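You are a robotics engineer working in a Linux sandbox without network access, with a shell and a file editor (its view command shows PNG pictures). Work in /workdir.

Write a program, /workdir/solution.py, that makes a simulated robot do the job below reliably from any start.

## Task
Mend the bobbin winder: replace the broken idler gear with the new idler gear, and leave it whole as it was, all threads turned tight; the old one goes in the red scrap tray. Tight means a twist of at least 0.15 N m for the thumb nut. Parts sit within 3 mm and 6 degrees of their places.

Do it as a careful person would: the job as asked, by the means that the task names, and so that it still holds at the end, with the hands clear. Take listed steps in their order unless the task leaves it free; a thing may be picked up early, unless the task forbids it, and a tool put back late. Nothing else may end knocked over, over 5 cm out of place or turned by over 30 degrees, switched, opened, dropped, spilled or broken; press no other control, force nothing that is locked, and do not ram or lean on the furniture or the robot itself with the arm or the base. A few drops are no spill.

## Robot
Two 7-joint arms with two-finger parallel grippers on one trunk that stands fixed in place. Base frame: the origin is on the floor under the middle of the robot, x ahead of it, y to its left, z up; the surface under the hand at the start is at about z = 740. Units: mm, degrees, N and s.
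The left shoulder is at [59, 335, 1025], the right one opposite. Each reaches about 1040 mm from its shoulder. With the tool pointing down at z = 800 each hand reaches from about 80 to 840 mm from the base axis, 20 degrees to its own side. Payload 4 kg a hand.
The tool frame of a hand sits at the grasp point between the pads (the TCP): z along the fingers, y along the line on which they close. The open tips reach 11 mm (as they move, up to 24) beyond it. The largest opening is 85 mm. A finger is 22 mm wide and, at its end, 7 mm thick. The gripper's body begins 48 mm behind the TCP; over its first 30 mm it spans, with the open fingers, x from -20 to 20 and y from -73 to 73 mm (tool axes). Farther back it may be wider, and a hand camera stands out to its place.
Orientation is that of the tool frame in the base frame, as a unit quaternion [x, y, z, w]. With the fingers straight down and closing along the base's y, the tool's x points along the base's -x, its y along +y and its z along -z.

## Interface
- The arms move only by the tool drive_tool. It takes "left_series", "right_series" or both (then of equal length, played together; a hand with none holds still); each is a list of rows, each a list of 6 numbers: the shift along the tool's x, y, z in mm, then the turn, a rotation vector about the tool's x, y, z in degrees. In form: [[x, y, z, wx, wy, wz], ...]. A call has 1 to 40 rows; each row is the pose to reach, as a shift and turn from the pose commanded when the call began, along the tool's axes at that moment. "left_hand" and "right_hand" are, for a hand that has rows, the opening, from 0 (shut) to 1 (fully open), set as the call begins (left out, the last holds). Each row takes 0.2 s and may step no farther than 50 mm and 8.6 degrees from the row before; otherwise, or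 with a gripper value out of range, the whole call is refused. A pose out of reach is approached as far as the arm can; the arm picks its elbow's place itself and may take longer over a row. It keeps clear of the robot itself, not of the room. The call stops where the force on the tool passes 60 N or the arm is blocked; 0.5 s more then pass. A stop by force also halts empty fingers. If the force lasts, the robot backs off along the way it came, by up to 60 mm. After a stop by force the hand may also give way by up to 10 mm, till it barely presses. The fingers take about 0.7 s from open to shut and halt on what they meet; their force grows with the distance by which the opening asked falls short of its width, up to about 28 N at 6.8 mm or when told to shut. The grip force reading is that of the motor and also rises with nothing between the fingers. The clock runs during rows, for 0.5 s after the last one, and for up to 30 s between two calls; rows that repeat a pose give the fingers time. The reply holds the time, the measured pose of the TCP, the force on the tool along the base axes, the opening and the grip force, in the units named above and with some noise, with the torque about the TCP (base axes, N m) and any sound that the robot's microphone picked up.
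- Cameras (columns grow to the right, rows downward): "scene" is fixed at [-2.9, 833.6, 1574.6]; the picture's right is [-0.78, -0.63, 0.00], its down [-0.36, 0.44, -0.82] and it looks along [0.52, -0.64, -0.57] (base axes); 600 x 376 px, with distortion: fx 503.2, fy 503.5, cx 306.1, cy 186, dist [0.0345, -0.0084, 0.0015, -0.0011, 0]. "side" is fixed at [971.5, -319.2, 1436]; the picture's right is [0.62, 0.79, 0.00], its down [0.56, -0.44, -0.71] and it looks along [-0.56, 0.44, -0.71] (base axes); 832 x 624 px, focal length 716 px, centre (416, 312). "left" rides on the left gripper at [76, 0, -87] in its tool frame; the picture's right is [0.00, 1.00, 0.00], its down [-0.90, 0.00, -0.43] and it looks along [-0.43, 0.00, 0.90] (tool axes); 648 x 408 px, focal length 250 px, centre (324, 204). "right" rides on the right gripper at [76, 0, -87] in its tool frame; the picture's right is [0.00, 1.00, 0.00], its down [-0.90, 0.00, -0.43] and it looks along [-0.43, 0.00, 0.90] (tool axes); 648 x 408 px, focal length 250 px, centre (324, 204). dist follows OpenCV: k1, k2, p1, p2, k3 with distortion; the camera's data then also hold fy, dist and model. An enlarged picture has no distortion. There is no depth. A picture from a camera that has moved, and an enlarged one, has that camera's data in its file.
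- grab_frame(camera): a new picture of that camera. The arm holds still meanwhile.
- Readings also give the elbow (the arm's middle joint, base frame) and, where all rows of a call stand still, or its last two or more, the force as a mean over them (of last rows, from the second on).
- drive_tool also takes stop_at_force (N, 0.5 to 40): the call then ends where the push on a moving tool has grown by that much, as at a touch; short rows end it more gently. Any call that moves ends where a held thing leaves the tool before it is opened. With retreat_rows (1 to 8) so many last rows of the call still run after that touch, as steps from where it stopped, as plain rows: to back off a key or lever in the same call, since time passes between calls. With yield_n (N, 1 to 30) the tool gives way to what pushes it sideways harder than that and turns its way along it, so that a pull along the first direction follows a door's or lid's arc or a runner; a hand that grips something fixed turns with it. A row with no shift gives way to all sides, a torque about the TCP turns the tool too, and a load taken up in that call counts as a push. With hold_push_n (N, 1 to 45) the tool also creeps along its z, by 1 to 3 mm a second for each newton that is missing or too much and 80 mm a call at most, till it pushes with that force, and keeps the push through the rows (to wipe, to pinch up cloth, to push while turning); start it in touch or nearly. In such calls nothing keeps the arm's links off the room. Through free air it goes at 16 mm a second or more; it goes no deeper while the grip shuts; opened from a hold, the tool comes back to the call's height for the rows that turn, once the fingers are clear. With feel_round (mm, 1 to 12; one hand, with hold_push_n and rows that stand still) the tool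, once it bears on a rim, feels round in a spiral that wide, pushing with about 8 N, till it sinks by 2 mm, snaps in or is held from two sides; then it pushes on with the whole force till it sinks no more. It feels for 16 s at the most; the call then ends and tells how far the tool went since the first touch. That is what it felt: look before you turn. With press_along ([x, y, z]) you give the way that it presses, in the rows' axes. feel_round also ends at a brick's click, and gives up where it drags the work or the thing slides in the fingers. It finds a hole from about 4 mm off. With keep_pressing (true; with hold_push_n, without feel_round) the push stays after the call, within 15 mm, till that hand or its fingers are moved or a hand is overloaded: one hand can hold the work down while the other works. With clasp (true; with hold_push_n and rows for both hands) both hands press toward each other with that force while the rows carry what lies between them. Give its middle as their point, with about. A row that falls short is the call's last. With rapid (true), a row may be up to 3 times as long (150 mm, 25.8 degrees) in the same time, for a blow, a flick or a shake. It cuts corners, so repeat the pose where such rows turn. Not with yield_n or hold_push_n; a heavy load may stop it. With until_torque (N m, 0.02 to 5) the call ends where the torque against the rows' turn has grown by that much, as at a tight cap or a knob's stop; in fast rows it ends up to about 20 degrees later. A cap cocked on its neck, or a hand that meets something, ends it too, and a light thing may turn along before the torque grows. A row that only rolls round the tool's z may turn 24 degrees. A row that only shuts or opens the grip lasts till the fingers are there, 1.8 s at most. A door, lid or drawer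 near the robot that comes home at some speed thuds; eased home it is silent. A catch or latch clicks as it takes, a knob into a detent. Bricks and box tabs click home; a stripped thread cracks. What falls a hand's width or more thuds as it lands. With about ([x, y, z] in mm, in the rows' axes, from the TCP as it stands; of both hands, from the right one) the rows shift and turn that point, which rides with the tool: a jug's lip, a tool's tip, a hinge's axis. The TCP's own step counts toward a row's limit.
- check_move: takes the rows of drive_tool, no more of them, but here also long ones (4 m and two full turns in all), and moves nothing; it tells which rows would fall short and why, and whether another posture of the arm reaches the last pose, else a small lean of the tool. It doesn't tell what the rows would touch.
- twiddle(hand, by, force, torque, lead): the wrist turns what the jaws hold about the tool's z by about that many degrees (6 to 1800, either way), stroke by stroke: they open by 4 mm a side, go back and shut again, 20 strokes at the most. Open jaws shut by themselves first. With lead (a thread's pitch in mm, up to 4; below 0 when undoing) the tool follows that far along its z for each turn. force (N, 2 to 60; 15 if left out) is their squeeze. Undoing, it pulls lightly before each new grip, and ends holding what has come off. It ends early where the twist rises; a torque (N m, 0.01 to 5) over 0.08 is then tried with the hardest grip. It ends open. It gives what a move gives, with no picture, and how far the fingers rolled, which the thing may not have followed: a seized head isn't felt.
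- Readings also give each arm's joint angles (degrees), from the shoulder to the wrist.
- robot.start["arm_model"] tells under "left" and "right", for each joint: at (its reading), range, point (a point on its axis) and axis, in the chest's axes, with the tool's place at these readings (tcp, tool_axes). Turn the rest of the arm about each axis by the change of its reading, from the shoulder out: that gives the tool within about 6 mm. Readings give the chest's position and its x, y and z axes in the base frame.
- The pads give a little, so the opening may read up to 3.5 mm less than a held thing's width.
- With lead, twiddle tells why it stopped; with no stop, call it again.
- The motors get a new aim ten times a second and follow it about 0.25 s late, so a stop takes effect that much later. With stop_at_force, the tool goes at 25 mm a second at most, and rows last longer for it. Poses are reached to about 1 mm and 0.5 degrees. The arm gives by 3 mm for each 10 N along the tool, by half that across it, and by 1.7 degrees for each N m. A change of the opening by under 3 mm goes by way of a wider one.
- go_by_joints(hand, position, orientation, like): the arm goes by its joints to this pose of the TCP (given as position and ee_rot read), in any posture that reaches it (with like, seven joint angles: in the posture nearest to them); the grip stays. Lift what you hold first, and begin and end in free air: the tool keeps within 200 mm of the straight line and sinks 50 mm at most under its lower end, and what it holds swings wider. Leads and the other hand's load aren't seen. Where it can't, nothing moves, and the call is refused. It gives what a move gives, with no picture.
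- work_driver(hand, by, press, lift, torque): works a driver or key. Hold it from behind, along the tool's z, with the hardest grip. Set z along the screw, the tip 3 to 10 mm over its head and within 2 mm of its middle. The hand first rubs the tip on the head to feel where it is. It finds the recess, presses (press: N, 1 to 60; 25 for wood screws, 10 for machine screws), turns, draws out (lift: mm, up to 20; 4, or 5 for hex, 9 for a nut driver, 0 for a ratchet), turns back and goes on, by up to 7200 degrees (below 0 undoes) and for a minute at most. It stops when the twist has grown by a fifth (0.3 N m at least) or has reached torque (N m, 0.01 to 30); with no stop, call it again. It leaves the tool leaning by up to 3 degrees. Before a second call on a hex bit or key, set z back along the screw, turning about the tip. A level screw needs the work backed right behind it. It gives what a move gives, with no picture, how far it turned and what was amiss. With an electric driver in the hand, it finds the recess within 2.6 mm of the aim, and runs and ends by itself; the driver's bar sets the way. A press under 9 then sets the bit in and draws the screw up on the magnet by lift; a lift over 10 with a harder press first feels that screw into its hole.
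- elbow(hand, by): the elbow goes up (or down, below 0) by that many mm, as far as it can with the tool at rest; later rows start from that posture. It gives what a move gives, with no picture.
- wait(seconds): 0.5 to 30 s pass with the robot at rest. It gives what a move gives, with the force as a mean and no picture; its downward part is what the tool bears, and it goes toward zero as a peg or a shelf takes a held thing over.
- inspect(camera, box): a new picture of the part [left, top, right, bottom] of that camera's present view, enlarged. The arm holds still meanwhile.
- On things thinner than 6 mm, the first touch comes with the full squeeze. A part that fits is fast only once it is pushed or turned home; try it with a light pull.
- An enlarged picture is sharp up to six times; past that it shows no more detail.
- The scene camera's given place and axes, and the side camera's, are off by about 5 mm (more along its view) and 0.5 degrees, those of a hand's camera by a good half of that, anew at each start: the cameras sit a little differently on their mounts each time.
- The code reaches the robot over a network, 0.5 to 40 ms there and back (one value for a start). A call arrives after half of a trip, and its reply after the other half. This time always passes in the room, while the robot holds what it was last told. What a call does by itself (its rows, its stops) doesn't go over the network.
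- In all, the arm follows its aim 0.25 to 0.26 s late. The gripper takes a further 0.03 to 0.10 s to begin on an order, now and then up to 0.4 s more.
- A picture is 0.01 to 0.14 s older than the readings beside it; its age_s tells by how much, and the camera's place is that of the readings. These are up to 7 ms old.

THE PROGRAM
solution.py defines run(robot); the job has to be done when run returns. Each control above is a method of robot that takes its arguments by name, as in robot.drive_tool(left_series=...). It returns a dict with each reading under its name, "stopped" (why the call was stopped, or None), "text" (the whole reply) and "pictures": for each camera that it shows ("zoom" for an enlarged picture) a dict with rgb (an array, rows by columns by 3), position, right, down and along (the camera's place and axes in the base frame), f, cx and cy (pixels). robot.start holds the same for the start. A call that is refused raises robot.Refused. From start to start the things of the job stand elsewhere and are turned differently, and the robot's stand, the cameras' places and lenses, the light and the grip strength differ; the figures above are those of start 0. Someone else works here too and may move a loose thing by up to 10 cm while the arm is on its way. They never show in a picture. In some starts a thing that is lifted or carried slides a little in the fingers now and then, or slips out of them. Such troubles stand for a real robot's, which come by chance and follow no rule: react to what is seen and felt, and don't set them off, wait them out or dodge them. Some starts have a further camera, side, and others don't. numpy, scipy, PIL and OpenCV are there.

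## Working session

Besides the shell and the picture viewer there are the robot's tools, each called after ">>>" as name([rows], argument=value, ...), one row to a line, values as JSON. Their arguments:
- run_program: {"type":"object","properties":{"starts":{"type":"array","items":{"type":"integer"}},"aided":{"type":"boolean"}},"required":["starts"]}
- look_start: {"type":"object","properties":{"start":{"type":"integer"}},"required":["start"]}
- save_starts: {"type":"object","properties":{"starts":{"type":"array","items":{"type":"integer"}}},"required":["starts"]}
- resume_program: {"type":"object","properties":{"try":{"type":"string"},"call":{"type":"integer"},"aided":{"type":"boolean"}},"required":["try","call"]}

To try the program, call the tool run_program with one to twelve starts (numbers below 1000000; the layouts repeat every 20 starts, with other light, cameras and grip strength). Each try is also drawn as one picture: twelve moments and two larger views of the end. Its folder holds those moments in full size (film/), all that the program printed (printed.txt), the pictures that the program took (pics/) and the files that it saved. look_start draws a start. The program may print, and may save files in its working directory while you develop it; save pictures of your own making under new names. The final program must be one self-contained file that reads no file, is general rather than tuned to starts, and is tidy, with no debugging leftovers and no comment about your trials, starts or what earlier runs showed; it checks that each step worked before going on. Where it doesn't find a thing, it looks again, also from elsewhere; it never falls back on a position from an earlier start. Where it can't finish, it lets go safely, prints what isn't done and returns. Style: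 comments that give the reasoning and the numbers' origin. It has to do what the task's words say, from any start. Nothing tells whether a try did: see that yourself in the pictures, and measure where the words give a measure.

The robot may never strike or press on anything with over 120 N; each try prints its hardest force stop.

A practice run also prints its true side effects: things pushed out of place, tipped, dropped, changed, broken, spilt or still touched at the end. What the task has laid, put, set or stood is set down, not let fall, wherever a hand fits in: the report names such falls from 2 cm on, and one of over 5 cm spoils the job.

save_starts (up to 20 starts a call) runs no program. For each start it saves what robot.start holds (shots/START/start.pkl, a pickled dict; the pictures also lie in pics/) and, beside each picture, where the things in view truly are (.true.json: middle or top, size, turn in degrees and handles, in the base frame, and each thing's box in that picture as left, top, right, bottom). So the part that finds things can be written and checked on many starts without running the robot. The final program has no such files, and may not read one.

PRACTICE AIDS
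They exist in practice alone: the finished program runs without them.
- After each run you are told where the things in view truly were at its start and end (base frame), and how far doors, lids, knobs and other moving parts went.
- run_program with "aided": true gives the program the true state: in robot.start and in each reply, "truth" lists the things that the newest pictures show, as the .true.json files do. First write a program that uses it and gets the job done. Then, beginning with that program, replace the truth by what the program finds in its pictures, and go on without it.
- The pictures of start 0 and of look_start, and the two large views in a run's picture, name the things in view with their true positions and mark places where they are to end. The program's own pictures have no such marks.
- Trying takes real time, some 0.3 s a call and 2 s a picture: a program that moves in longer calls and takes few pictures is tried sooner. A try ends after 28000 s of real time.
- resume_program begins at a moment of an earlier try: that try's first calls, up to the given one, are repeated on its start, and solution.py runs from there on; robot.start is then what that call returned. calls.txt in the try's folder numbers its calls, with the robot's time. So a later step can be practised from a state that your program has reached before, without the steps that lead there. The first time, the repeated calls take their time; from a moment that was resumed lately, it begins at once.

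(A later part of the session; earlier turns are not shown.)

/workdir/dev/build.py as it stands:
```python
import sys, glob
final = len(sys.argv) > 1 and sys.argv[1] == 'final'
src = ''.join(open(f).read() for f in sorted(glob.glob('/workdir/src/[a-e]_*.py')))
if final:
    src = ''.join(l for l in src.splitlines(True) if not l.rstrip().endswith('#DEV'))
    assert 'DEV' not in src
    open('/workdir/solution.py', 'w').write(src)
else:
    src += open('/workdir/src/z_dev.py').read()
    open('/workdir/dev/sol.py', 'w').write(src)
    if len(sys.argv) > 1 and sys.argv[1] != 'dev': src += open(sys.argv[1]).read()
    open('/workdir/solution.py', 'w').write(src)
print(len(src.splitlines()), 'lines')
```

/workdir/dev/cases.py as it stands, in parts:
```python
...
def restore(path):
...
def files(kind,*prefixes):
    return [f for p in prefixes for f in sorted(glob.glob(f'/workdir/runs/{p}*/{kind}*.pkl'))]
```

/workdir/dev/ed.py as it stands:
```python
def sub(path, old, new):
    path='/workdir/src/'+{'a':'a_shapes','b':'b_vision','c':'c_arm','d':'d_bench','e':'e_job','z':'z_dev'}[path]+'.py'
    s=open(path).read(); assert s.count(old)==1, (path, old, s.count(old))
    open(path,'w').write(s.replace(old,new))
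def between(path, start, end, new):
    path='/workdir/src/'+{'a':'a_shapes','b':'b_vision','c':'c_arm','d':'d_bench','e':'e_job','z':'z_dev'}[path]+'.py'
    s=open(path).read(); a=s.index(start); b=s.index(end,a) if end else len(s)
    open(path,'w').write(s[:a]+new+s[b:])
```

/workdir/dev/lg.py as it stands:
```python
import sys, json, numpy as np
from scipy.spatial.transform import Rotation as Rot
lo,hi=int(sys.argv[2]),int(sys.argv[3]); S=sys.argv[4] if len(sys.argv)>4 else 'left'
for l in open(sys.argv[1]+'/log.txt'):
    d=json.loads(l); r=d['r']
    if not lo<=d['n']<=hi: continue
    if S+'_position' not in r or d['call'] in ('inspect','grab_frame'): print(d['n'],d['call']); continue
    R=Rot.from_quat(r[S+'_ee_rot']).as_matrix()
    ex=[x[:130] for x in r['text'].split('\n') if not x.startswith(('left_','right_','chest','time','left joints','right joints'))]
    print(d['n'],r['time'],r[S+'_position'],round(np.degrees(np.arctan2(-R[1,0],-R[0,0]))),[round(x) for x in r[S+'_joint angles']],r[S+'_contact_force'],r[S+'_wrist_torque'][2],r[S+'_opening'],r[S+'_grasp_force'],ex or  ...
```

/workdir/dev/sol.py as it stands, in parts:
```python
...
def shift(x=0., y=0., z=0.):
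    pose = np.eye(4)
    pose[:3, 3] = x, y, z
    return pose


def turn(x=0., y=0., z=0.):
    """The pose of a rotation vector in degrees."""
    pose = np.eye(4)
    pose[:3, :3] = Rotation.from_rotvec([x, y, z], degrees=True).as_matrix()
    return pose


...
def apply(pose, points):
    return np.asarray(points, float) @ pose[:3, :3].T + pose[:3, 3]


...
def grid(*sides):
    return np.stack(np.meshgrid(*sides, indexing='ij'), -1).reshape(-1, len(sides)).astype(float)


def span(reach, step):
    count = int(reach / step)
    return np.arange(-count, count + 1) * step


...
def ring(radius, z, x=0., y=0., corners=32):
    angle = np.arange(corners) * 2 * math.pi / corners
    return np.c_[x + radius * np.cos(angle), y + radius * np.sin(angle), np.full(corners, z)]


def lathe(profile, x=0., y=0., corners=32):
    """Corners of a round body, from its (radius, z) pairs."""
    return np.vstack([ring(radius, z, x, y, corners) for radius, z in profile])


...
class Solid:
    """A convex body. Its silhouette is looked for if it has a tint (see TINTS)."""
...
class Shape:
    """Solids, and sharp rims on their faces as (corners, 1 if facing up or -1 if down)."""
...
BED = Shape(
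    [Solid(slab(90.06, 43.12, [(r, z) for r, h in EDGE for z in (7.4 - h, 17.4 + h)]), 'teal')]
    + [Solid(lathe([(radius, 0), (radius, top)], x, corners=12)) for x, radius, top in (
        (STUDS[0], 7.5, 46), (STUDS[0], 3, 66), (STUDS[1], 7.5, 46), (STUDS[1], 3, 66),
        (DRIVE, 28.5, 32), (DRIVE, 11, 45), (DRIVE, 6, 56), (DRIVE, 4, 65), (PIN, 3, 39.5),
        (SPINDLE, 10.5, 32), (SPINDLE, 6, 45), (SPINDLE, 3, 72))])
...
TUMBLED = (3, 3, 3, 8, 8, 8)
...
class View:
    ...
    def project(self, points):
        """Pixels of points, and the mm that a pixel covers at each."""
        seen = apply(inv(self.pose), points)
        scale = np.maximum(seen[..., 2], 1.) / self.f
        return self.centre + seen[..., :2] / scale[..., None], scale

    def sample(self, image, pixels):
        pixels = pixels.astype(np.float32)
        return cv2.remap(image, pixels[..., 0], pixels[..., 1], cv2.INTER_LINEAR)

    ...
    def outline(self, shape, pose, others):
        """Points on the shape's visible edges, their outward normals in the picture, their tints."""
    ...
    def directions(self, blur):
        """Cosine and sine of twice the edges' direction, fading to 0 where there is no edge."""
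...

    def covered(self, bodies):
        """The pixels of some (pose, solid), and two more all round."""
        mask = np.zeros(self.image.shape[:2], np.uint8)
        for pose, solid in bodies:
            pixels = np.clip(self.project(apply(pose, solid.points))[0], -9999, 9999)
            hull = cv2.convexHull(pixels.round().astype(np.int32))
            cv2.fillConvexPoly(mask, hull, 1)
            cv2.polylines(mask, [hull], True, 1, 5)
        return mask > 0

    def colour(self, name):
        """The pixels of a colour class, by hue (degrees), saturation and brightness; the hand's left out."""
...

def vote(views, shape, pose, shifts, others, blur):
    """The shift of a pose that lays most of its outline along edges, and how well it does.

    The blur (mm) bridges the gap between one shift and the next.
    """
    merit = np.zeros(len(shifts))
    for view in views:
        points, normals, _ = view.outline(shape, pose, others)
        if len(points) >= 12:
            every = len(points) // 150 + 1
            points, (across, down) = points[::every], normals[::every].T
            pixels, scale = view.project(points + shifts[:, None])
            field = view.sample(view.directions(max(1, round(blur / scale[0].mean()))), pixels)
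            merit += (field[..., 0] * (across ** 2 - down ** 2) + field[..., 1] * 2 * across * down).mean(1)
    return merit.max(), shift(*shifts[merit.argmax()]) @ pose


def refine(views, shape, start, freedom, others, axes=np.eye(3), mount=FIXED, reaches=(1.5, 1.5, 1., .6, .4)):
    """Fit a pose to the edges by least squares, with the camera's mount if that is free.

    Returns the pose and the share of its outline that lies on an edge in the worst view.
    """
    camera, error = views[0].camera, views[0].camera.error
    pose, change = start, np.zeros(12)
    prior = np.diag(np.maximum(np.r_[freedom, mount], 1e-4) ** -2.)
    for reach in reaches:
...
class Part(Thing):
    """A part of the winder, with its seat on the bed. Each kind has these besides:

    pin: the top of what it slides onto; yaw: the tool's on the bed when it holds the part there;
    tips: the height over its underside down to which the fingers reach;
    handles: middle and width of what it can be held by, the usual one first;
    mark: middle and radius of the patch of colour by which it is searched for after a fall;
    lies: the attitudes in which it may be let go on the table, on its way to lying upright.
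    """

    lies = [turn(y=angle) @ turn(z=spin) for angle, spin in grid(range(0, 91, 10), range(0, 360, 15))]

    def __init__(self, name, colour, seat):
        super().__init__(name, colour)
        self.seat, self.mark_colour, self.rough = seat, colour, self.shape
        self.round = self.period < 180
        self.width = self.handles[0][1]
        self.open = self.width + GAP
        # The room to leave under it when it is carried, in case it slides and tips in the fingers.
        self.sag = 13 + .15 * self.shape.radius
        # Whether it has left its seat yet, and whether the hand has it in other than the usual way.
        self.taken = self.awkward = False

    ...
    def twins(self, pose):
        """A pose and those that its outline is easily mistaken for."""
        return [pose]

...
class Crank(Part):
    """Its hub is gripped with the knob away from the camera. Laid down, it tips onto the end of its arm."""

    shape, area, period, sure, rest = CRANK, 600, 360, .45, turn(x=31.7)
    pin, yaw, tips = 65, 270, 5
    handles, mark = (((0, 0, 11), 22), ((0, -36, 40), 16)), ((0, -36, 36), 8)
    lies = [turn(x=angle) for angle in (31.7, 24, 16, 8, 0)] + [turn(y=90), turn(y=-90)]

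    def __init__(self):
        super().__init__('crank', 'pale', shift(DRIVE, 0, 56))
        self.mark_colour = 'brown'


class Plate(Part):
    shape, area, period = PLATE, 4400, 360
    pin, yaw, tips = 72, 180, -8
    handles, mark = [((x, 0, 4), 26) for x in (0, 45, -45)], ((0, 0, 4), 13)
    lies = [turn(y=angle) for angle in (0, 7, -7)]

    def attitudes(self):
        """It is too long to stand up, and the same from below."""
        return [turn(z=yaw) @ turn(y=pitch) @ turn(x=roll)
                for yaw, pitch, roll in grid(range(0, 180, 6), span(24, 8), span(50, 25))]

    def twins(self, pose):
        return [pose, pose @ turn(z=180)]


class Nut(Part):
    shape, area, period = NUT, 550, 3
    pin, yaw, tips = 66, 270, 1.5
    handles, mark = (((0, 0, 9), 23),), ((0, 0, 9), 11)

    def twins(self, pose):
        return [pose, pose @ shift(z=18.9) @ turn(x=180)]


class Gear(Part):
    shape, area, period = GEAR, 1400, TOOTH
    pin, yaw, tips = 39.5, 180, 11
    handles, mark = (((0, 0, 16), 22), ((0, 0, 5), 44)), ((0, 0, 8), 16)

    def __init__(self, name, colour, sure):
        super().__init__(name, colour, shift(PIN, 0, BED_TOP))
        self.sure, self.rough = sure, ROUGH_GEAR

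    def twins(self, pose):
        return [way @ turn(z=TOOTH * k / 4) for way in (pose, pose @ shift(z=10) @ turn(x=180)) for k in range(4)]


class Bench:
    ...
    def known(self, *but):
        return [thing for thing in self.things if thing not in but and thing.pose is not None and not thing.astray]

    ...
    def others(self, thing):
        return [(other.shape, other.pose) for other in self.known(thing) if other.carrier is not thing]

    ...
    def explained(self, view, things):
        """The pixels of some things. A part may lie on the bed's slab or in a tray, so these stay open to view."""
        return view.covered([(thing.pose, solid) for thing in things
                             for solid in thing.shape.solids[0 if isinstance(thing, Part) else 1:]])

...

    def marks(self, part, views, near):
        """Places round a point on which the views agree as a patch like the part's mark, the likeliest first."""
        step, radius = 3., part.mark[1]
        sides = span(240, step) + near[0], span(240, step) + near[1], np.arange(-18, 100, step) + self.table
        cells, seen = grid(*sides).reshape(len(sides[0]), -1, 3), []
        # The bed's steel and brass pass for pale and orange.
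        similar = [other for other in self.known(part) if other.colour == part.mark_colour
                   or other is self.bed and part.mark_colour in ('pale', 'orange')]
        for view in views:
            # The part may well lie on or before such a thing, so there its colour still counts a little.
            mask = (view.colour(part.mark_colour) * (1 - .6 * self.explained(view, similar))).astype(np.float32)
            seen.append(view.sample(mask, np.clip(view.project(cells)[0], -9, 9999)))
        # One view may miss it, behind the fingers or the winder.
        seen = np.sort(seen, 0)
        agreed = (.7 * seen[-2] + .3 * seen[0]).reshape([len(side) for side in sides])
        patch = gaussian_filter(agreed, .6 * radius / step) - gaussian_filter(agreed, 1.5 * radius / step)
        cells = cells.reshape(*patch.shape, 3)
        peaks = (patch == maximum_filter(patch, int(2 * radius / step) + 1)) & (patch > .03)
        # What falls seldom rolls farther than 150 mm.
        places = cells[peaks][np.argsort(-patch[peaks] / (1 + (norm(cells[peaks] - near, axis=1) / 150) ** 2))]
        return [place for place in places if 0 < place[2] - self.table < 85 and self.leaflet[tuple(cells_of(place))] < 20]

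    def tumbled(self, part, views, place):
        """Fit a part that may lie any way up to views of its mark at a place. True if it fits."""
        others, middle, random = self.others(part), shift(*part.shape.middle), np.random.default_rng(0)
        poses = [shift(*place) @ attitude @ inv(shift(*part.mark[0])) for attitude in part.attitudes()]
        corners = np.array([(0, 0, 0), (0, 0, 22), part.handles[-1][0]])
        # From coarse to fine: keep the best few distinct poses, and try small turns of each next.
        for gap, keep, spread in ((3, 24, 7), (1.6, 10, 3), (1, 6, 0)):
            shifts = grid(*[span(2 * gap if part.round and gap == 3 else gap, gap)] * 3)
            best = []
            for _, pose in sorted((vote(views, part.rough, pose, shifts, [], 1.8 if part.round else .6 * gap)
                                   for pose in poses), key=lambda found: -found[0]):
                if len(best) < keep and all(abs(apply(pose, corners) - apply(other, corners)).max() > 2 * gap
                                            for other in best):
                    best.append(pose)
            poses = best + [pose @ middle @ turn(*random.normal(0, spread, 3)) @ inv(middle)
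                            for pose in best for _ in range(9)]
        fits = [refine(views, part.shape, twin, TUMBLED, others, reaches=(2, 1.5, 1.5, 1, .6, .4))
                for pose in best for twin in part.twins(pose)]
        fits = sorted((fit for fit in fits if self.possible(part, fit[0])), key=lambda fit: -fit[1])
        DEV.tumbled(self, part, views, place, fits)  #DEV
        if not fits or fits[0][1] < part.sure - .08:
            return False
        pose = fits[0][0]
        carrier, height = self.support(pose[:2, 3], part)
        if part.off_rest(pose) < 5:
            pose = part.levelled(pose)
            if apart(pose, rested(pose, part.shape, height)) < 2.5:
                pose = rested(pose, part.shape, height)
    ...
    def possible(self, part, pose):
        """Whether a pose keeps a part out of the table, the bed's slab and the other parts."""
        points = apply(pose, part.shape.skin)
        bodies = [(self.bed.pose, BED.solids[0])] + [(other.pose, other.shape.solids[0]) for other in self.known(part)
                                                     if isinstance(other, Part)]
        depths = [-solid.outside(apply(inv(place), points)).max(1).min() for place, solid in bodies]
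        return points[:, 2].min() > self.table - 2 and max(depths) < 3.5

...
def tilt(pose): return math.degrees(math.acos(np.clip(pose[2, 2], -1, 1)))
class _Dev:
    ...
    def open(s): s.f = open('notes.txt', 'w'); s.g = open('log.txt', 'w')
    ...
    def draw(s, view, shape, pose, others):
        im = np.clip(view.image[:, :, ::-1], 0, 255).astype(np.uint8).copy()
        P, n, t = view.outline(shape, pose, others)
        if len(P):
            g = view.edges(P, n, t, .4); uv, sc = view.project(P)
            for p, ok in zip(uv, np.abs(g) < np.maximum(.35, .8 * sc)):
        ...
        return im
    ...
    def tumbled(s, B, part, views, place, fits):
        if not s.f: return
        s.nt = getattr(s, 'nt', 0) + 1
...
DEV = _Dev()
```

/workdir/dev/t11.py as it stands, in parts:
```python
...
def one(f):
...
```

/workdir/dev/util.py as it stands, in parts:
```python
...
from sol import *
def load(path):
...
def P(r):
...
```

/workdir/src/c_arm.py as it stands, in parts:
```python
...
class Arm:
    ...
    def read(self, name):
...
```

```bash
cd /workdir; grep -n -B8 -A14 TROUBLE runs/019_start107/notes.txt | cut -c1-230
```

```text
199-160 329.0       truth [('bobbin winder bed', [550.0, 207.0, 773.0], -125.0, 0, [740.0, 806.0]), ('bridge plate', [497.0, 410.0, 760.0], -120.0, 0, [756.0, 764.0])]
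200-161 331.7    settled 0 [0.28, -0.04, 0.37, 0.16, -0.04, -0.0]
201-162 333.0   gripped 25.7 34.7 [-0.3, 0.3, 0.0]
202-163 333.0    fit 42 PLATE pic 48 (496.7 410.2 756.8 | -119.9 t0.1) score 0.96 d [-0.05, 0.34, 0.02]
203-163 333.0    gripped at bridge plate share 0.96 change [-0.08, 0.34, 0.02, 0.0, 0.08, -0.05] local (0.1 0.3 15.8 | 180.0 t179.8)
204-163 333.0       truth [('bridge plate', [497.0, 410.0, 760.0], -120.0, 0, [756.0, 764.0])]
205-164 334.4   travel (550.6 207.9 854.8 | 55.3 t179.8) 11 top 862.67
206-165 336.4       > drive_tool ['stopped in row 7 (left hand): the held thing left the tool; the commanded pose is now the measured one'] F [0.0, -1.5, 0.9] o 0.0
207:165 336.4 TROUBLE the bridge plate has left the fingers
208-165 336.4       truth [('bridge plate', [497.0, 408.0, 760.0], -120.0, 0, [756.0, 764.0])]
209-166 338.7   travel (400.0 130.0 1110.0 | 58.2 t180.0) 8 top 1110.0
210-168 345.6 unwound left [400.5, 130.2, 1110.3] [0.6, 14.6, -39.4, 81.2, 9.2, 87.4, 140.5]
211-168 345.6    chose (522.7 337.6 900.7 | 61.3 t180.0) margin 20
212-168 345.6   travel (522.7 337.6 900.7 | 61.3 t180.0) 8 top 1084.51
213-170 348.1    chose (508.0 330.4 900.7 | 171.3 t180.0) margin 20
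214-170 348.1   travel (508.0 330.4 900.7 | 171.3 t180.0) 6 top 900.7
215-172 350.5    chose (519.9 319.1 900.7 | -78.7 t180.0) margin 20
216-172 350.5   travel (519.9 319.1 900.7 | -78.7 t180.0) 6 top 900.78
217-174 353.2    marks 1 bridge plate 3 [[464.0, 350.0, 768.0], [503.0, 416.0, 768.0], [527.0, 449.0, 774.0], [656.0, 296.0, 816.0]]
218-174 353.2       truth [('bridge plate', [497.0, 408.0, 760.0], -120.0, 0, [756.0, 764.0])]
219-174 353.2    chose (468.2 358.9 857.7 | 64.7 t180.0) margin 20
220-174 353.2   travel (468.2 358.9 857.7 | 64.7 t180.0) 11 top 896.81
221-176 357.1    chose (453.9 350.8 857.7 | 174.7 t180.0) margin 20
```

```bash
cd /workdir; sed -n 222,250p runs/019_start107/notes.txt | cut -c1-200 | grep -v 'travel\|chose'; python3 dev/lg.py 019_start107 164 165 | cut -c1-400
```

```text
180 361.9    tumbled 1 bridge plate [(0.34, 1), (0.33, 1), (0.33, 1), (0.31, 1), (0.31, 1)] [466.38, 355.92, 760.96]
180 361.9       truth [('bridge plate', [497.0, 408.0, 760.0], -120.0, 0, [756.0, 764.0])]
186 374.4    tumbled 2 bridge plate [(0.79, 0), (0.78, 0), (0.78, 0), (0.77, 0), (0.77, 0)] [496.96, 407.86, 760.45]
186 374.4       truth [('bridge plate', [497.0, 408.0, 760.0], -120.0, 0, [756.0, 764.0])]
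188 382.5    fit 43 PLATE pic 58 (496.9 408.3 756.4 | -120.4 t0.0) score 0.97 d [-0.01, 0.43, -0.0]
188 382.5   take bridge plate (496.9 408.3 756.4 | -120.4 t0.0) 
188 382.5       truth [('bobbin winder bed', [550.0, 207.0, 773.0], -125.0, 0, [740.0, 806.0]), ('bridge plate', [497.0, 408.0, 760.0], -120.0, 0, [756.0, 764.0])]
191 386.6    settled 2 [-0.4, -0.28, 0.53, 0.1, 0.06, -0.01]
192 387.9   gripped 25.6 34.8 [0.2, -0.3, 1.0]
193 387.9    fit 44 PLATE pic 59 (496.6 408.8 756.5 | -120.4 t0.1) score 0.99 d [0.01, 0.35, -0.03]
193 387.9    gripped at bridge plate share 0.99 change [-0.02, 0.35, -0.03, 0.0, 0.1, -0.02] local (-0.3 0.3 16.2 | 180.0 t179.8)
193 387.9       truth [('bridge plate', [496.0, 409.0, 760.0], -120.0, 0, [756.0, 764.0])]
196 393.1    fit 45 BED+ pic 60 (549.6 207.4 740.7 | -124.6 t0.0) score 0.99 d [-0.01, 0.21, -0.0]
197 393.1    fit 46 PLATE pic 61 (550.2 208.2 838.0 | -124.4 t0.5) score 0.95 d [0.01, -0.01, -0.06]
197 393.1    in hand bridge plate moved 0.5 before 0.94 share 0.95 change [0.02, -0.01, -0.06, 0.0, 0.36, -0.02]
197 393.1       truth [('bridge plate', [550.0, 208.0, 842.0], -124.0, 0, [838.0, 846.0])]
201 397.1    settled 2 [-0.28, -0.4, 0.35, -0.21, 0.3, -0.35]Traceback (most recent call last):
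  File "/workdir/dev/lg.py", line 4, in <module>
    for l in open(sys.argv[1]+'/log.txt'):
             ~~~~^^^^^^^^^^^^^^^^^^^^^^^^
FileNotFoundError: [Errno 2] No such file or directory: '019_start107/log.txt'
```

```bash
cd /workdir; python3 dev/build.py; time ALL=1 python3 dev/t11.py crank,gear,plate 017 018 019 | cut -c1-170
```

```text
1755 lines
017147/02 bridge p 5s off 31 z 20 tilt 0 err 21.7 0 BAD  [(0.55, 0), (0.54, 0), (0.54, 0), (0.54, 0)]
018148/04 bridge p 6s off 4 z 11 tilt 36 err 0.4 1   [(0.86, 35)]
018149/04 bridge p 5s off 3 z 4 tilt 0 err 1.1 0   [(0.91, 0)]
018_start150/tumbled04 bridge plate NONE
018_start151/tumbled04 bridge plate NONE
018152/04 bridge p 5s off 62 z 18 tilt 164 err 68.0 1 BAD  [(0.51, 15), (0.5, 15), (0.47, 15), (0.46, 15)]
018153/04 bridge p 6s off 2 z 4 tilt 180 err 0.7 0   [(0.99, 0)]
018_start154/tumbled03 bridge plate NONE
018_start157/tumbled04 bridge plate NONE
018_start158/tumbled04 bridge plate NONE
019107/01 bridge p 5s off 67 z 20 tilt 0 err 60.4 1 BAD rejected [(0.34, 1), (0.33, 1), (0.33, 1), (0.31, 1)]
019107/02 bridge p 5s off 12 z 20 tilt 0 err 0.5 0   [(0.79, 0)]
017145/01 broken g 4s off 3 z 15 tilt 0 err 0.7 2   [(0.82, 2)]
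017147/01 broken g 5s off 5 z 11 tilt 0 err 3.1 3 BAD  [(0.38, 3), (0.37, 3), (0.37, 10), (0.36, 4)]
018148/05 broken g 7s off 5 z 33 tilt 180 err 2.4 13 BAD  [(0.32, 167), (0.3, 164), (0.29, 165), (0.21, 157)]
018149/05 broken g 6s off 12 z 33 tilt 0 err 0.6 0   [(0.82, 0)]
018151/05 broken g 5s off 11 z 11 tilt 180 err 0.4 0   [(0.78, 180)]
018152/05 broken g 7s off 14 z 38 tilt 15 err 0.7 0   [(0.8, 15)]
018153/05 broken g 6s off 14 z 38 tilt 16 err 1.9 9 BAD  [(0.36, 7), (0.36, 4), (0.35, 4), (0.35, 4)]
018154/04 broken g 5s off 5 z 20 tilt 90 err 6.5 80 BAD rejected [(0.24, 10), (0.23, 18), (0.23, 11), (0.21, 20)]
018157/05 broken g 6s off 11 z 37 tilt 131 err 10.9 80 BAD rejected [(0.21, 51)]
018158/05 broken g 6s off 22 z 52 tilt 2 err 0.9 3   [(0.45, 5)]
018148/01 crank 6s off 24 z 10 tilt 90 err 0.9 0   [(0.62, 90)]
018149/01 crank 7s off 22 z 22 tilt 47 err 0.4 1   [(0.7, 46)]
018150/01 crank 7s off 23 z 14 tilt 152 err 1.3 0   [(0.5, 152)]
018151/01 crank 6s off 24 z 10 tilt 90 err 0.6 2   [(0.67, 92)]
018152/01 crank 7s off 22 z 17 tilt 32 err 0.9 2   [(0.63, 30)]
018_start153/tumbled01 crank NONE
018157/01 crank 6s off 24 z 22 tilt 90 err 0.2 1   [(0.72, 91)]
018158/01 crank 6s off 22 z 25 tilt 69 err 1.3 1   [(0.62, 68)]
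018148/06 new gear 6s off 12 z 44 tilt 44 err 0.3 0   [(0.96, 44)]
018149/06 new gear 6s off 16 z 39 tilt 18 err 0.8 0   [(0.94, 18)]
018150/05 new gear 6s off 5 z 33 tilt 0 err 0.7 0   [(0.94, 0)]
018152/06 new gear 6s off 8 z 48 tilt 16 err 0.6 0   [(0.93, 16)]
018153/06 new gear 5s off 5 z 15 tilt 131 err 0.8 1   [(0.95, 130)]
018154/05 new gear 6s off 18 z 42 tilt 35 err 0.9 0   [(0.9, 35)]
018157/06 new gear 6s off 4 z 11 tilt 180 err 1.2 0   [(1.0, 180)]
018158/06 new gear 7s off 2 z 78 tilt 16 err 1.4 1   [(0.93, 17)]
38 cases 14 bad
real	1m54.429s
user	3m41.326s
sys	0m0.431s
```

View /tmp/m.jpg

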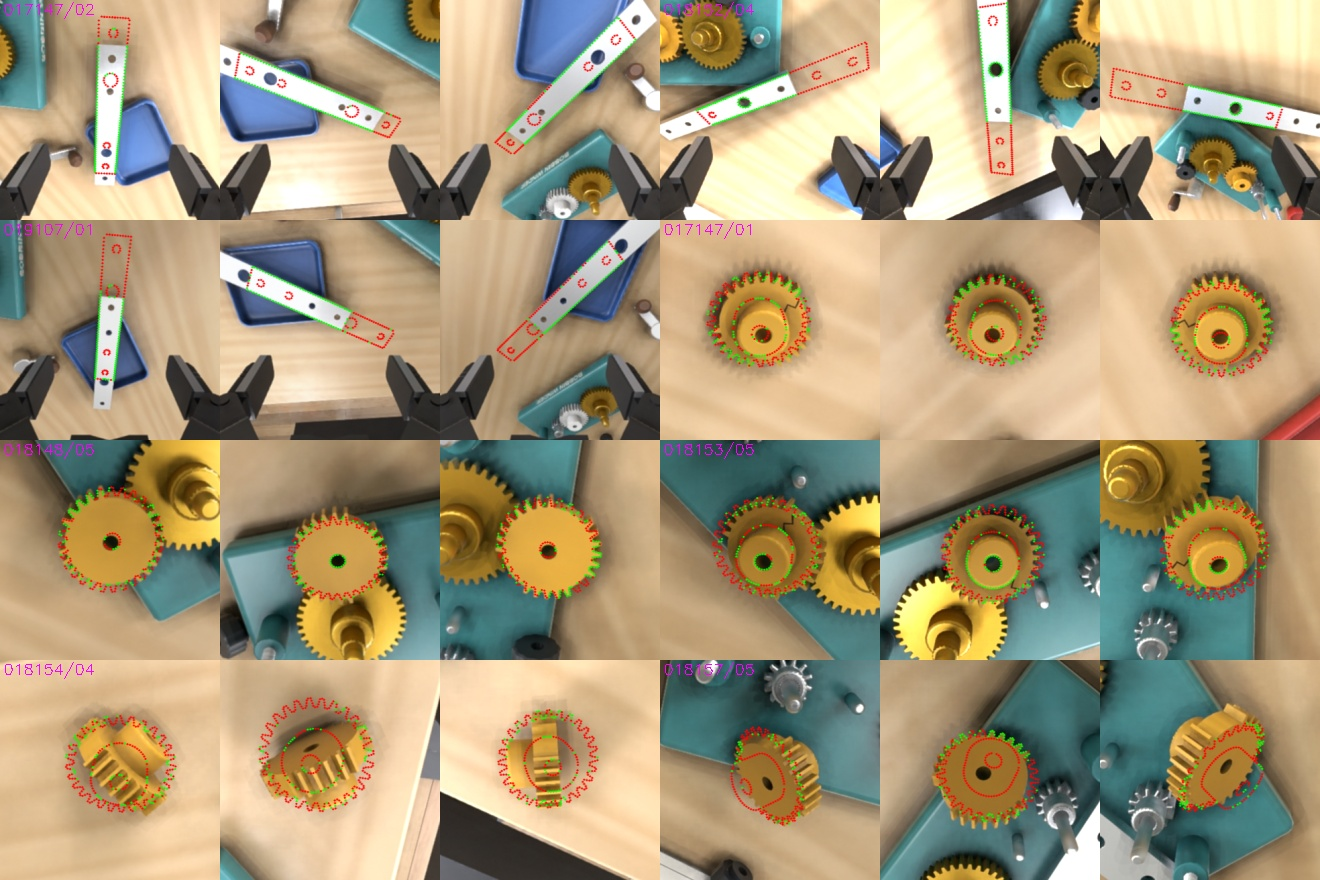

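```bash
cd /workdir; cat > /tmp/p1.py <<'E'
import sys; sys.path.insert(0,'/workdir/dev')
from ed import *
sub('d','''    mark: middle and radius of the patch of colour by which it is searched for after a fall;
''','''    mark: middle and radius of the patch of colour by which it is searched for after a fall;
    slack: how far off along the part's own axes that patch's middle may be seen;
''')
sub('d','''(((0, 0, 11), 22), ((0, -36, 40), 16)), ((0, -36, 36), 8)
''','''(((0, 0, 11), 22), ((0, -36, 40), 16)), ((0, -36, 36), 8)
    slack = 3, 3, 3
''')
sub('d','''for x in (0, 45, -45)], ((0, 0, 4), 13)
''','''for x in (0, 45, -45)], ((0, 0, 4), 13)
    slack = 78, 3, 6
''')
sub('d','''(((0, 0, 9), 23),), ((0, 0, 9), 11)
''','''(((0, 0, 9), 23),), ((0, 0, 9), 11)
    slack = 6, 6, 6
''')
sub('d','''((0, 0, 5), 44)), ((0, 0, 8), 16)
''','''((0, 0, 5), 44)), ((0, 0, 8), 16)
    slack = 15, 15, 12
''')
between('d','''        corners = np.array([(0, 0, 0), (0, 0, 22)''','''        fits = sorted((fit for fit in fits if self.possible''','''        corners = np.array([(0, 0, 0), (0, 0, 22), part.handles[-1][0]])
        # From coarse to fine: keep the best few distinct poses, and try small turns of each next.
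        for gap, keep, spread, slack in ((3, 24, 7, part.slack), (1.6, 10, 3, np.divide(part.slack, 5)), (1, 6, 0, (1, 1, 1))):
            shifts, best = grid(*(span(max(reach, gap), gap) for reach in slack)), []
            votes = [vote(views, part.rough, pose, shifts @ pose[:3, :3].T, [], 1.8 if part.round else .6 * gap)
                     for pose in poses]
            for _, pose in sorted(votes, key=lambda found: -found[0]):
                if len(best) < keep and all(abs(apply(pose, corners) - apply(other, corners)).max() > 2 * gap
                                            for other in best):
                    best.append(pose)
            poses = best + [pose @ middle @ turn(*random.normal(0, spread, 3)) @ inv(middle)
                            for pose in best for _ in range(9)]
        best = [refine(views, part.rough, pose, TUMBLED, others, reaches=(4, 3, 2, 1.5))[0] for pose in best]
        fits = [refine(views, part.shape, twin, TUMBLED, others, reaches=(2, 1.5, 1.5, 1, .6, .4))
                for pose in best for twin in part.twins(pose)]
''')
E
python3 /tmp/p1.py; python3 dev/build.py; time python3 dev/t11.py crank,gear,plate 017 018 019 | cut -c1-170
```

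```text
1761 lines
018_start151/tumbled04 bridge plate NONE
018158/04 bridge p 17s off 55 z 32 tilt 30 err 4.2 21 BAD  [(0.7, 9), (0.7, 9), (0.7, 9), (0.7, 9)]
017_start147/tumbled01 broken gear NONE
018154/04 broken g 7s off 5 z 20 tilt 90 err 7.4 64 BAD rejected [(0.23, 26), (0.22, 28), (0.21, 26), (0.21, 26)]
018_start157/tumbled05 broken gear NONE
018_start153/tumbled01 crank NONE
38 cases 6 bad
real	3m11.508s
user	6m16.448s
sys	0m0.681s
```

```bash
cd /workdir; cat > dev/t13.py <<'E'
"""show the unfiltered fits of some tumbled cases"""
from cases import *
import sol
rows=[]
for a in sys.argv[1:]:
    r,k=a.split('/'); f=glob.glob(f'/workdir/runs/{r[:3]}_start{r[3:]}/tumbled{k}.pkl')[0]
    B,part,views,c,T=restore(f); got={}
    sol.DEV.tumbled=lambda B,p,v,pl,fits: got.update(fits=fits)
    poss=B.possible; B.possible=lambda *a: True
    B.tumbled(part,views,c['place']); fits=got['fits']; p=fits[0][0]
    pts=apply(p,part.shape.skin)
    print(a,part.name,T['centre'],T['tilt'],T['foot_top_z'],'table',round(B.table,1),'fit',apply(p,part.shape.middle).round(1),'low',pts[:,2].min().round(1),[(round(float(q),2),round(tilt(p)),bool(poss(part,p))) for p,q in fits[:6]])
    rows.append(np.hstack([cv2.resize(DEV.draw(v,part.shape,p,B.others(part))[:,120:-120],(300,300),interpolation=cv2.INTER_AREA) for v in (views*2)[:3]]))
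cv2.imwrite('/tmp/m.jpg',np.vstack(rows))
E
python3 dev/t13.py 018151/04 018158/04 017147/01 018153/01
```

```text
018151/04 bridge plate [593.0, 95.0, 759.0] 18 [740.0, 778.0] table 740.3 fit [593.3  94.6 758.8] low 740.4 [(0.9, 16, False), (0.9, 16, False), (0.9, 16, False), (0.9, 16, False), (0.9, 16, False), (0.9, 16, False)]
018158/04 bridge plate [499.0, -41.0, 772.0] 30 [762.0, 782.0] table 740.1 fit [499.  -40.3 767.8] low 761.9 [(0.7, 9, True), (0.7, 9, True), (0.7, 9, True), (0.7, 9, True), (0.7, 9, True), (0.65, 9, True)]
017147/01 broken gear [575.0, 10.0, 751.0] 0 [740.0, 762.0] table 740.4 fit [575.6   7.8 752.3] low 737.6 [(0.37, 10, False), (0.37, 14, False), (0.36, 175, False), (0.36, 148, False), (0.34, 13, False), (0.34, 166, False)]
018153/01 crank [323.0, 138.0, 750.0] 90 [737.0, 763.0] table 740.6 fit [322.1 133.8 751.2] low 738.0 [(0.39, 108, False), (0.38, 108, False), (0.36, 108, False), (0.36, 108, False), (0.36, 107, False), (0.32, 108, False)]
```

View /tmp/m.jpg

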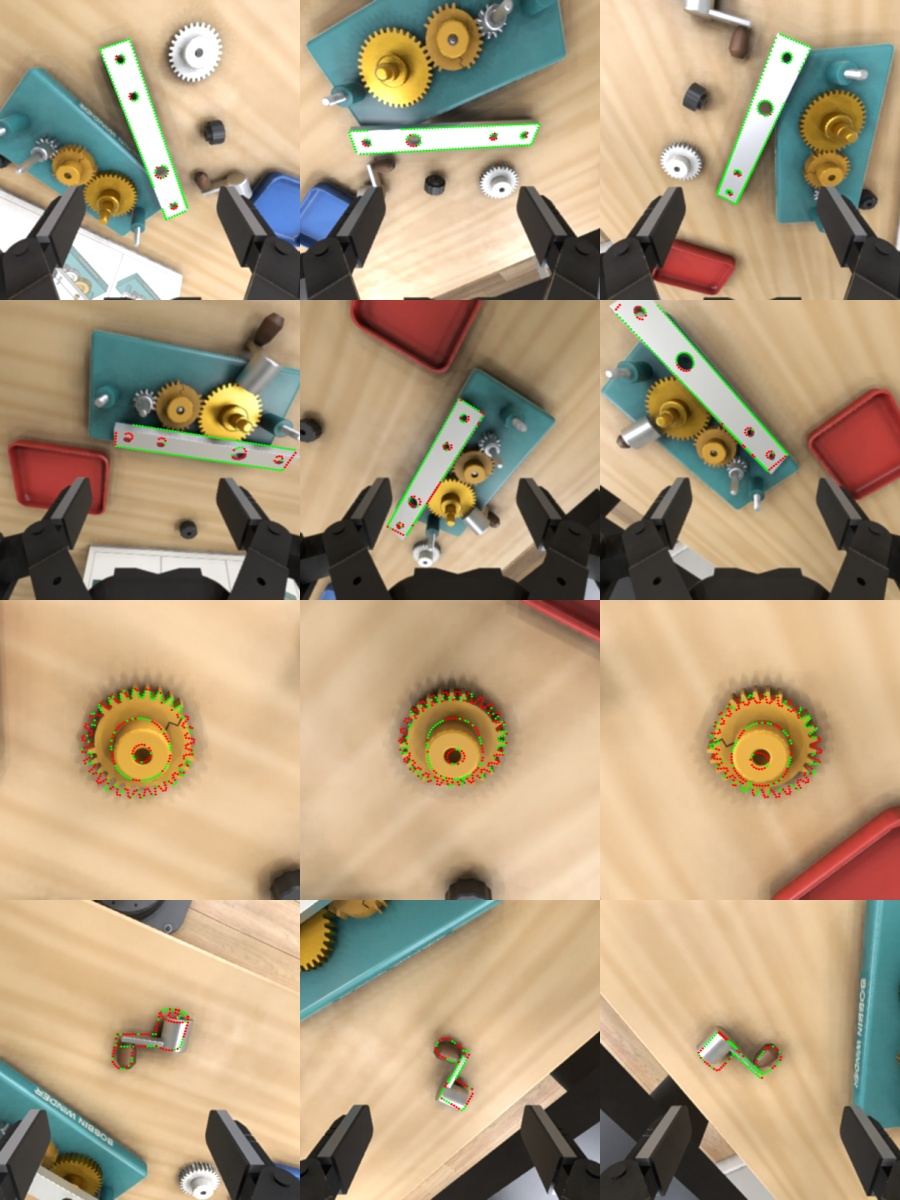

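```bash
cd /workdir; cat > /tmp/p1.py <<'E'
import sys; sys.path.insert(0,'/workdir/dev')
from ed import *
sub('b','''    def covered(self, bodies):
        """The pixels of some (pose, solid), and two more all round."""''','''    def covered(self, bodies, border=2):
        """The pixels of some (pose, solid), and a border round them."""''')
sub('b','''            cv2.polylines(mask, [hull], True, 1, 5)''','''            cv2.polylines(mask, [hull], True, 1, 2 * border + 1)''')
between('b','def vote(','def refine(','''def vote(views, shape, pose, shifts, others, blur, patches=()):
    """The shift of a pose that lays most of its outline along edges, and how well it does.

    The blur (mm) bridges the gap between one shift and the next. Patches are pictures, one for each
    view, of what a mm2 of the shape gains or loses by covering a place.
    """
    merit = np.zeros(len(shifts))
    for view in views:
        points, normals, _ = view.outline(shape, pose, others)
        if len(points) >= 12:
            every = len(points) // 150 + 1
            points, (across, down) = points[::every], normals[::every].T
            pixels, scale = view.project(points + shifts[:, None])
            field = view.sample(view.directions(max(1, round(blur / scale[0].mean()))), pixels)
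            merit += (field[..., 0] * (across ** 2 - down ** 2) + field[..., 1] * 2 * across * down).mean(1)
    for view, patch in zip(views, patches):
        middle = apply(pose, shape.middle)
        (here, scale), (there, scales) = view.project(middle), view.project(middle + shifts)
        every = max(1, round(3 / scale))
        inside = np.argwhere(view.covered([(pose, solid) for solid in shape.solids], 0)[::every, ::every])[:, ::-1]
        if len(inside):
            pixels = there[:, None] + (inside * every - here) * (scale / scales)[:, None, None]
            merit += view.sample(patch, pixels).sum(1) * (every * scale) ** 2
    return merit.max(), shift(*shifts[merit.argmax()]) @ pose


''')
between('d','''        # The bed's steel and brass pass''','''        # One view may miss it''','''        for view in views:
            seen.append(view.sample(self.likeness(part, part.mark_colour, view), np.clip(view.project(cells)[0], -9, 9999)))
''')
sub('d','''    def marks(self, part, views, near):''','''    def likeness(self, part, colour, view):
        """1 for each pixel of a colour, but less where something else of that colour is known to be."""
        # The bed's steel and brass pass for pale and orange. The part may well lie on such a thing.
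        similar = [other for other in self.known(part)
                   if other.colour == colour or other is self.bed and colour in ('pale', 'orange')]
        return (view.colour(colour) * (1 - .6 * self.explained(view, similar))).astype(np.float32)

    def marks(self, part, views, near):''')
sub('d','''        # From coarse to fine: keep''','''        patches = [sum(self.likeness(part, colour, view) for colour in part.colours) for view in views]
        patches = [cv2.GaussianBlur(patch - .4, (0, 0), 2) * (W / part.area) for patch in patches]
        # From coarse to fine: keep''')
sub('d','''[], 1.8 if part.round else .6 * gap)
''','''[], 1.8 if part.round else .6 * gap, patches)
''')
sub('d','''        self.seat, self.mark_colour, self.rough = seat, colour, self.shape
''','''        self.seat, self.mark_colour, self.rough = seat, colour, self.shape
        self.colours = [colour]
''')
sub('d','''        self.mark_colour = 'brown'
''','''        self.mark_colour, self.colours = 'brown', ['brown', 'pale', 'dark']
''')
sub('d','''GAP = 9
''','''GAP = 9
import os; W = float(os.environ.get('W', 1))
''')
sub('d','''        bodies = [(self.bed.pose, BED.solids[0])] + [(other.pose, other.shape.solids[0]) for other in self.known(part)
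                                                     if isinstance(other, Part)]
''','''        # A loose part may have been knocked away by the fall, so only twins count: it is not to be taken for one.
        bodies = [(self.bed.pose, BED.solids[0])] + [(other.pose, other.shape.solids[0]) for other in self.known(part)
                                                     if other.shape is part.shape]
''')
sub('d','self.table - 2 and max(depths)','self.table - 3 and max(depths)')
E
python3 /tmp/p1.py; python3 dev/build.py; time python3 dev/t11.py crank,gear,plate,nut 017 018 019 | cut -c1-170
```

```text
1777 lines
018158/04 bridge p 24s off 55 z 32 tilt 30 err 4.2 21 BAD  [(0.7, 9), (0.7, 9), (0.7, 9), (0.7, 9)]
017_start147/tumbled01 broken gear NONE
018151/05 broken g 8s off 11 z 11 tilt 180 err 7.1 165 BAD rejected [(0.2, 15), (0.2, 21), (0.19, 19), (0.19, 16)]
018154/05 new gear 9s off 18 z 42 tilt 35 err 3.1 16 BAD  [(0.38, 19), (0.37, 16), (0.36, 22), (0.36, 14)]
017146/01 thumb nu 3s off 3 z 30 tilt 180 err 2.1 166 BAD  [(0.5, 14), (0.49, 14), (0.47, 11), (0.47, 14)]
017146/05 thumb nu 3s off 2 z 11 tilt 90 err 3.5 5 BAD rejected [(0.42, 95), (0.42, 95), (0.41, 95), (0.39, 87)]
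018148/03 thumb nu 3s off 1 z 33 tilt 90 err 2.4 12 BAD rejected [(0.33, 102), (0.22, 162), (0.19, 100), (0.19, 79)]
018150/03 thumb nu 3s off 3 z 33 tilt 90 err 0.9 7 BAD  [(0.52, 83), (0.51, 83), (0.51, 83), (0.49, 83)]
018153/02 thumb nu 3s off 2 z 8 tilt 180 err 2.3 179 BAD  [(0.61, 1), (0.61, 1), (0.6, 1), (0.59, 1)]
018153/03 thumb nu 3s off 3 z 30 tilt 180 err 2.0 177 BAD  [(0.59, 3), (0.59, 2), (0.58, 2), (0.56, 2)]
018154/02 thumb nu 3s off 6 z 30 tilt 180 err 2.5 173 BAD  [(0.5, 7), (0.5, 6), (0.49, 6), (0.48, 7)]
018157/02 thumb nu 3s off 4 z 11 tilt 90 err 4.0 81 BAD rejected [(0.35, 9), (0.34, 42), (0.32, 21), (0.32, 136)]
018157/03 thumb nu 3s off 6 z 11 tilt 90 err 4.9 24 BAD  [(0.49, 114), (0.42, 30), (0.41, 18), (0.41, 63)]
018158/02 thumb nu 3s off 2 z 8 tilt 180 err 2.3 178 BAD  [(0.64, 2), (0.63, 2), (0.61, 1), (0.61, 1)]
69 cases 14 bad
real	5m18.674s
user	10m11.263s
sys	0m16.712s
```

```bash
cd /workdir; sed -i 's/\[:,120:-120\],(300,300)/[Z:-Z,120+Z:-120-Z],(260,260)/; s/^rows=\[\]/rows=[]; Z=int(os.environ.get("Z",1))/' dev/t13.py; Z=90 python3 dev/t13.py 018153/02 018154/02 018157/02 017146/05 | cut -c1-200
```

```text
018153/02 thumb nut [566.0, 194.0, 748.0] 180 [740.0, 756.0] table 740.6 fit [566.5 194.5 745.8] low 737.7 [(0.61, 1, True), (0.61, 1, True), (0.6, 1, True), (0.59, 1, True), (0.58, 1, True), (0.58, 2
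018154/02 thumb nut [233.0, 81.0, 770.0] 180 [762.0, 778.0] table 739.8 fit [233.3  80.  767.8] low 759.0 [(0.5, 7, True), (0.5, 6, True), (0.49, 6, True), (0.48, 7, True), (0.48, 7, True), (0.43, 178
018157/02 thumb nut [614.0, 292.0, 751.0] 90 [735.0, 767.0] table 740.0 fit [615.7 292.6 747.9] low 735.3 [(0.46, 73, False), (0.35, 9, True), (0.34, 42, True), (0.33, 107, False), (0.32, 21, True), (
017146/05 thumb nut [558.0, 238.0, 751.0] 90 [735.0, 767.0] table 739.9 fit [558.5 241.4 751.5] low 739.1 [(0.42, 95, True), (0.42, 95, True), (0.41, 95, True), (0.39, 87, True), (0.33, 87, True), (0.
```

View /tmp/m.jpg

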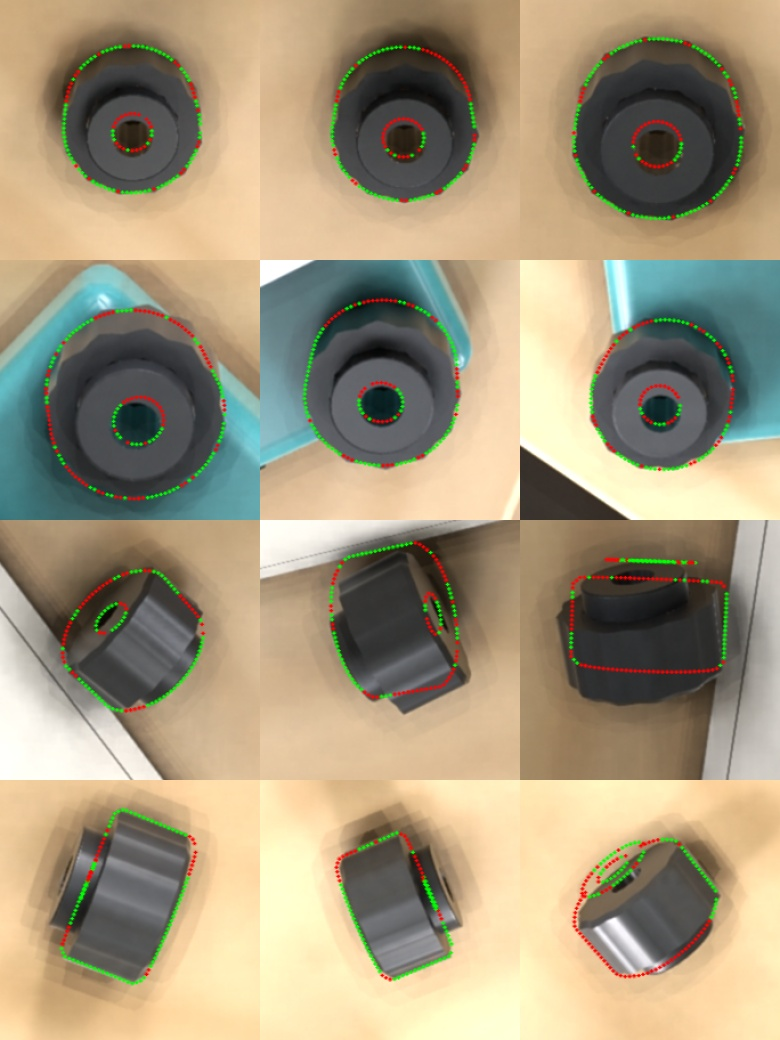

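```bash
cd /workdir; cat > dev/t14.py <<'E'
import os; os.environ['OPENBLAS_NUM_THREADS']='1'
from cases import *
C=[]
for f in files('tumbled','017','018'):
    B,part,views,c,T=restore(f)
    if T and 'nut' in part.name and T['tilt'] in (0,180) and norm(c['place']-T['centre'])<12: C.append((B,part,views,T))
print([T['tilt'] for *_,T in C])
def nut(h,c,r): return Shape([Solid(lathe([(r-c,h),(r,h+c),(r,16-c),(r-c,16)]),'dark'),Solid(lathe([(7,0),(7,h)],corners=16))],[(ring(3.4,16),1),(ring(7,0),-1),(ring(3.4,0),-1)])
for h,c,r in [(2.9,1,11.9),(4,1,11.9),(4,.3,11.9),(4,.3,11.6),(4,.3,11.4),(5,.3,11.6),(4.5,.3,11.6),(3.5,.3,11.6)]:
    S=nut(h,c,r); out={0:[],180:[]}
    for B,part,views,T in C:
        p=shift(*T['centre'])@turn(x=T['tilt'])@shift(z=-8)
        q,s=refine(views,S,p,(3,3,3,0,0,0),B.others(part)); w,s2=refine(views,S,p@shift(z=16+h)@turn(x=180),(3,3,3,8,8,0),B.others(part))
        out[T['tilt']].append((s,s2,(q-p)[2,3]))
    print(h,c,r,{k:np.mean(v,0).round(2).tolist() for k,v in out.items()}, 'wins',[sum(a>b for a,b,_ in v) for v in out.values()])
E
python3 dev/t14.py
```

```text
[0, 0, 180, 180, 0, 180, 0, 0, 180, 180, 180, 180, 180]
2.9 1 11.9 {0: [0.68, 0.38, 0.51], 180: [0.46, 0.53, 0.33]} wins [np.int64(5), np.int64(1)]
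4 1 11.9 {0: [0.61, 0.33, 0.45], 180: [0.48, 0.5, 1.13]} wins [np.int64(5), np.int64(3)]
4 0.3 11.9 {0: [0.65, 0.38, 0.21], 180: [0.49, 0.54, 0.69]} wins [np.int64(5), np.int64(1)]
4 0.3 11.6 {0: [0.57, 0.32, 0.48], 180: [0.44, 0.43, 1.14]} wins [np.int64(5), np.int64(5)]
4 0.3 11.4 {0: [0.47, 0.27, 0.76], 180: [0.39, 0.39, 1.54]} wins [np.int64(5), np.int64(4)]
5 0.3 11.6 {0: [0.54, 0.31, 0.53], 180: [0.42, 0.41, 1.8]} wins [np.int64(5), np.int64(6)]
4.5 0.3 11.6 {0: [0.56, 0.31, 0.5], 180: [0.44, 0.42, 1.53]} wins [np.int64(5), np.int64(6)]
3.5 0.3 11.6 {0: [0.58, 0.34, 0.49], 180: [0.44, 0.45, 0.72]} wins [np.int64(5), np.int64(4)]
```

```bash
cd /workdir; python3 - <<'E'
s=open('dev/t14.py').read()
s=s.replace("def nut(h,c,r):","def nut(h,c,r,k,b):").replace("[(7,0),(7,h)]","[(k,0),(k,h)]").replace("(ring(3.4,16),1),(ring(7,0),-1),(ring(3.4,0),-1)","(ring(b,16),1),(ring(k,0),-1),(ring(b,0),-1)")
s=s[:s.index('for h,c,r in')]+"for h,c,r,k,b in [(2.9,1,11.9,k,3.4) for k in (7.3,7.6,7.9)]+[(3.5,.6,11.9,7.6,b) for b in (2.8,3.1,3.4)]+[(4,.3,11.8,7.6,3.1),(3,.3,11.8,7.6,3.1)]:\n"+s[s.index('    S=nut'):].replace('nut(h,c,r)','nut(h,c,r,k,b)').replace('print(h,c,r,','print(h,c,r,k,b,').replace('[sum(a>b for a,b,_ in v)','[int(sum(a>b for a,b,_ in v))')
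open('dev/t14.py','w').write(s)
E
python3 dev/t14.py
```

```text
[0, 0, 180, 180, 0, 180, 0, 0, 180, 180, 180, 180, 180]
2.9 1 11.9 7.3 3.4 {0: [0.68, 0.37, 0.51], 180: [0.6, 0.53, 0.41]} wins [5, 8]
2.9 1 11.9 7.6 3.4 {0: [0.68, 0.37, 0.51], 180: [0.76, 0.53, 0.21]} wins [5, 8]
2.9 1 11.9 7.9 3.4 {0: [0.68, 0.36, 0.51], 180: [0.77, 0.53, 0.13]} wins [5, 8]
3.5 0.6 11.9 7.6 2.8 {0: [0.59, 0.39, 0.04], 180: [0.69, 0.58, 0.28]} wins [5, 8]
3.5 0.6 11.9 7.6 3.1 {0: [0.67, 0.38, 0.23], 180: [0.77, 0.56, 0.27]} wins [5, 8]
3.5 0.6 11.9 7.6 3.4 {0: [0.67, 0.36, 0.35], 180: [0.76, 0.53, 0.27]} wins [5, 8]
4 0.3 11.8 7.6 3.1 {0: [0.63, 0.34, 0.17], 180: [0.73, 0.56, 0.4]} wins [5, 8]
3 0.3 11.8 7.6 3.1 {0: [0.68, 0.39, 0.26], 180: [0.76, 0.54, 0.09]} wins [5, 8]
```

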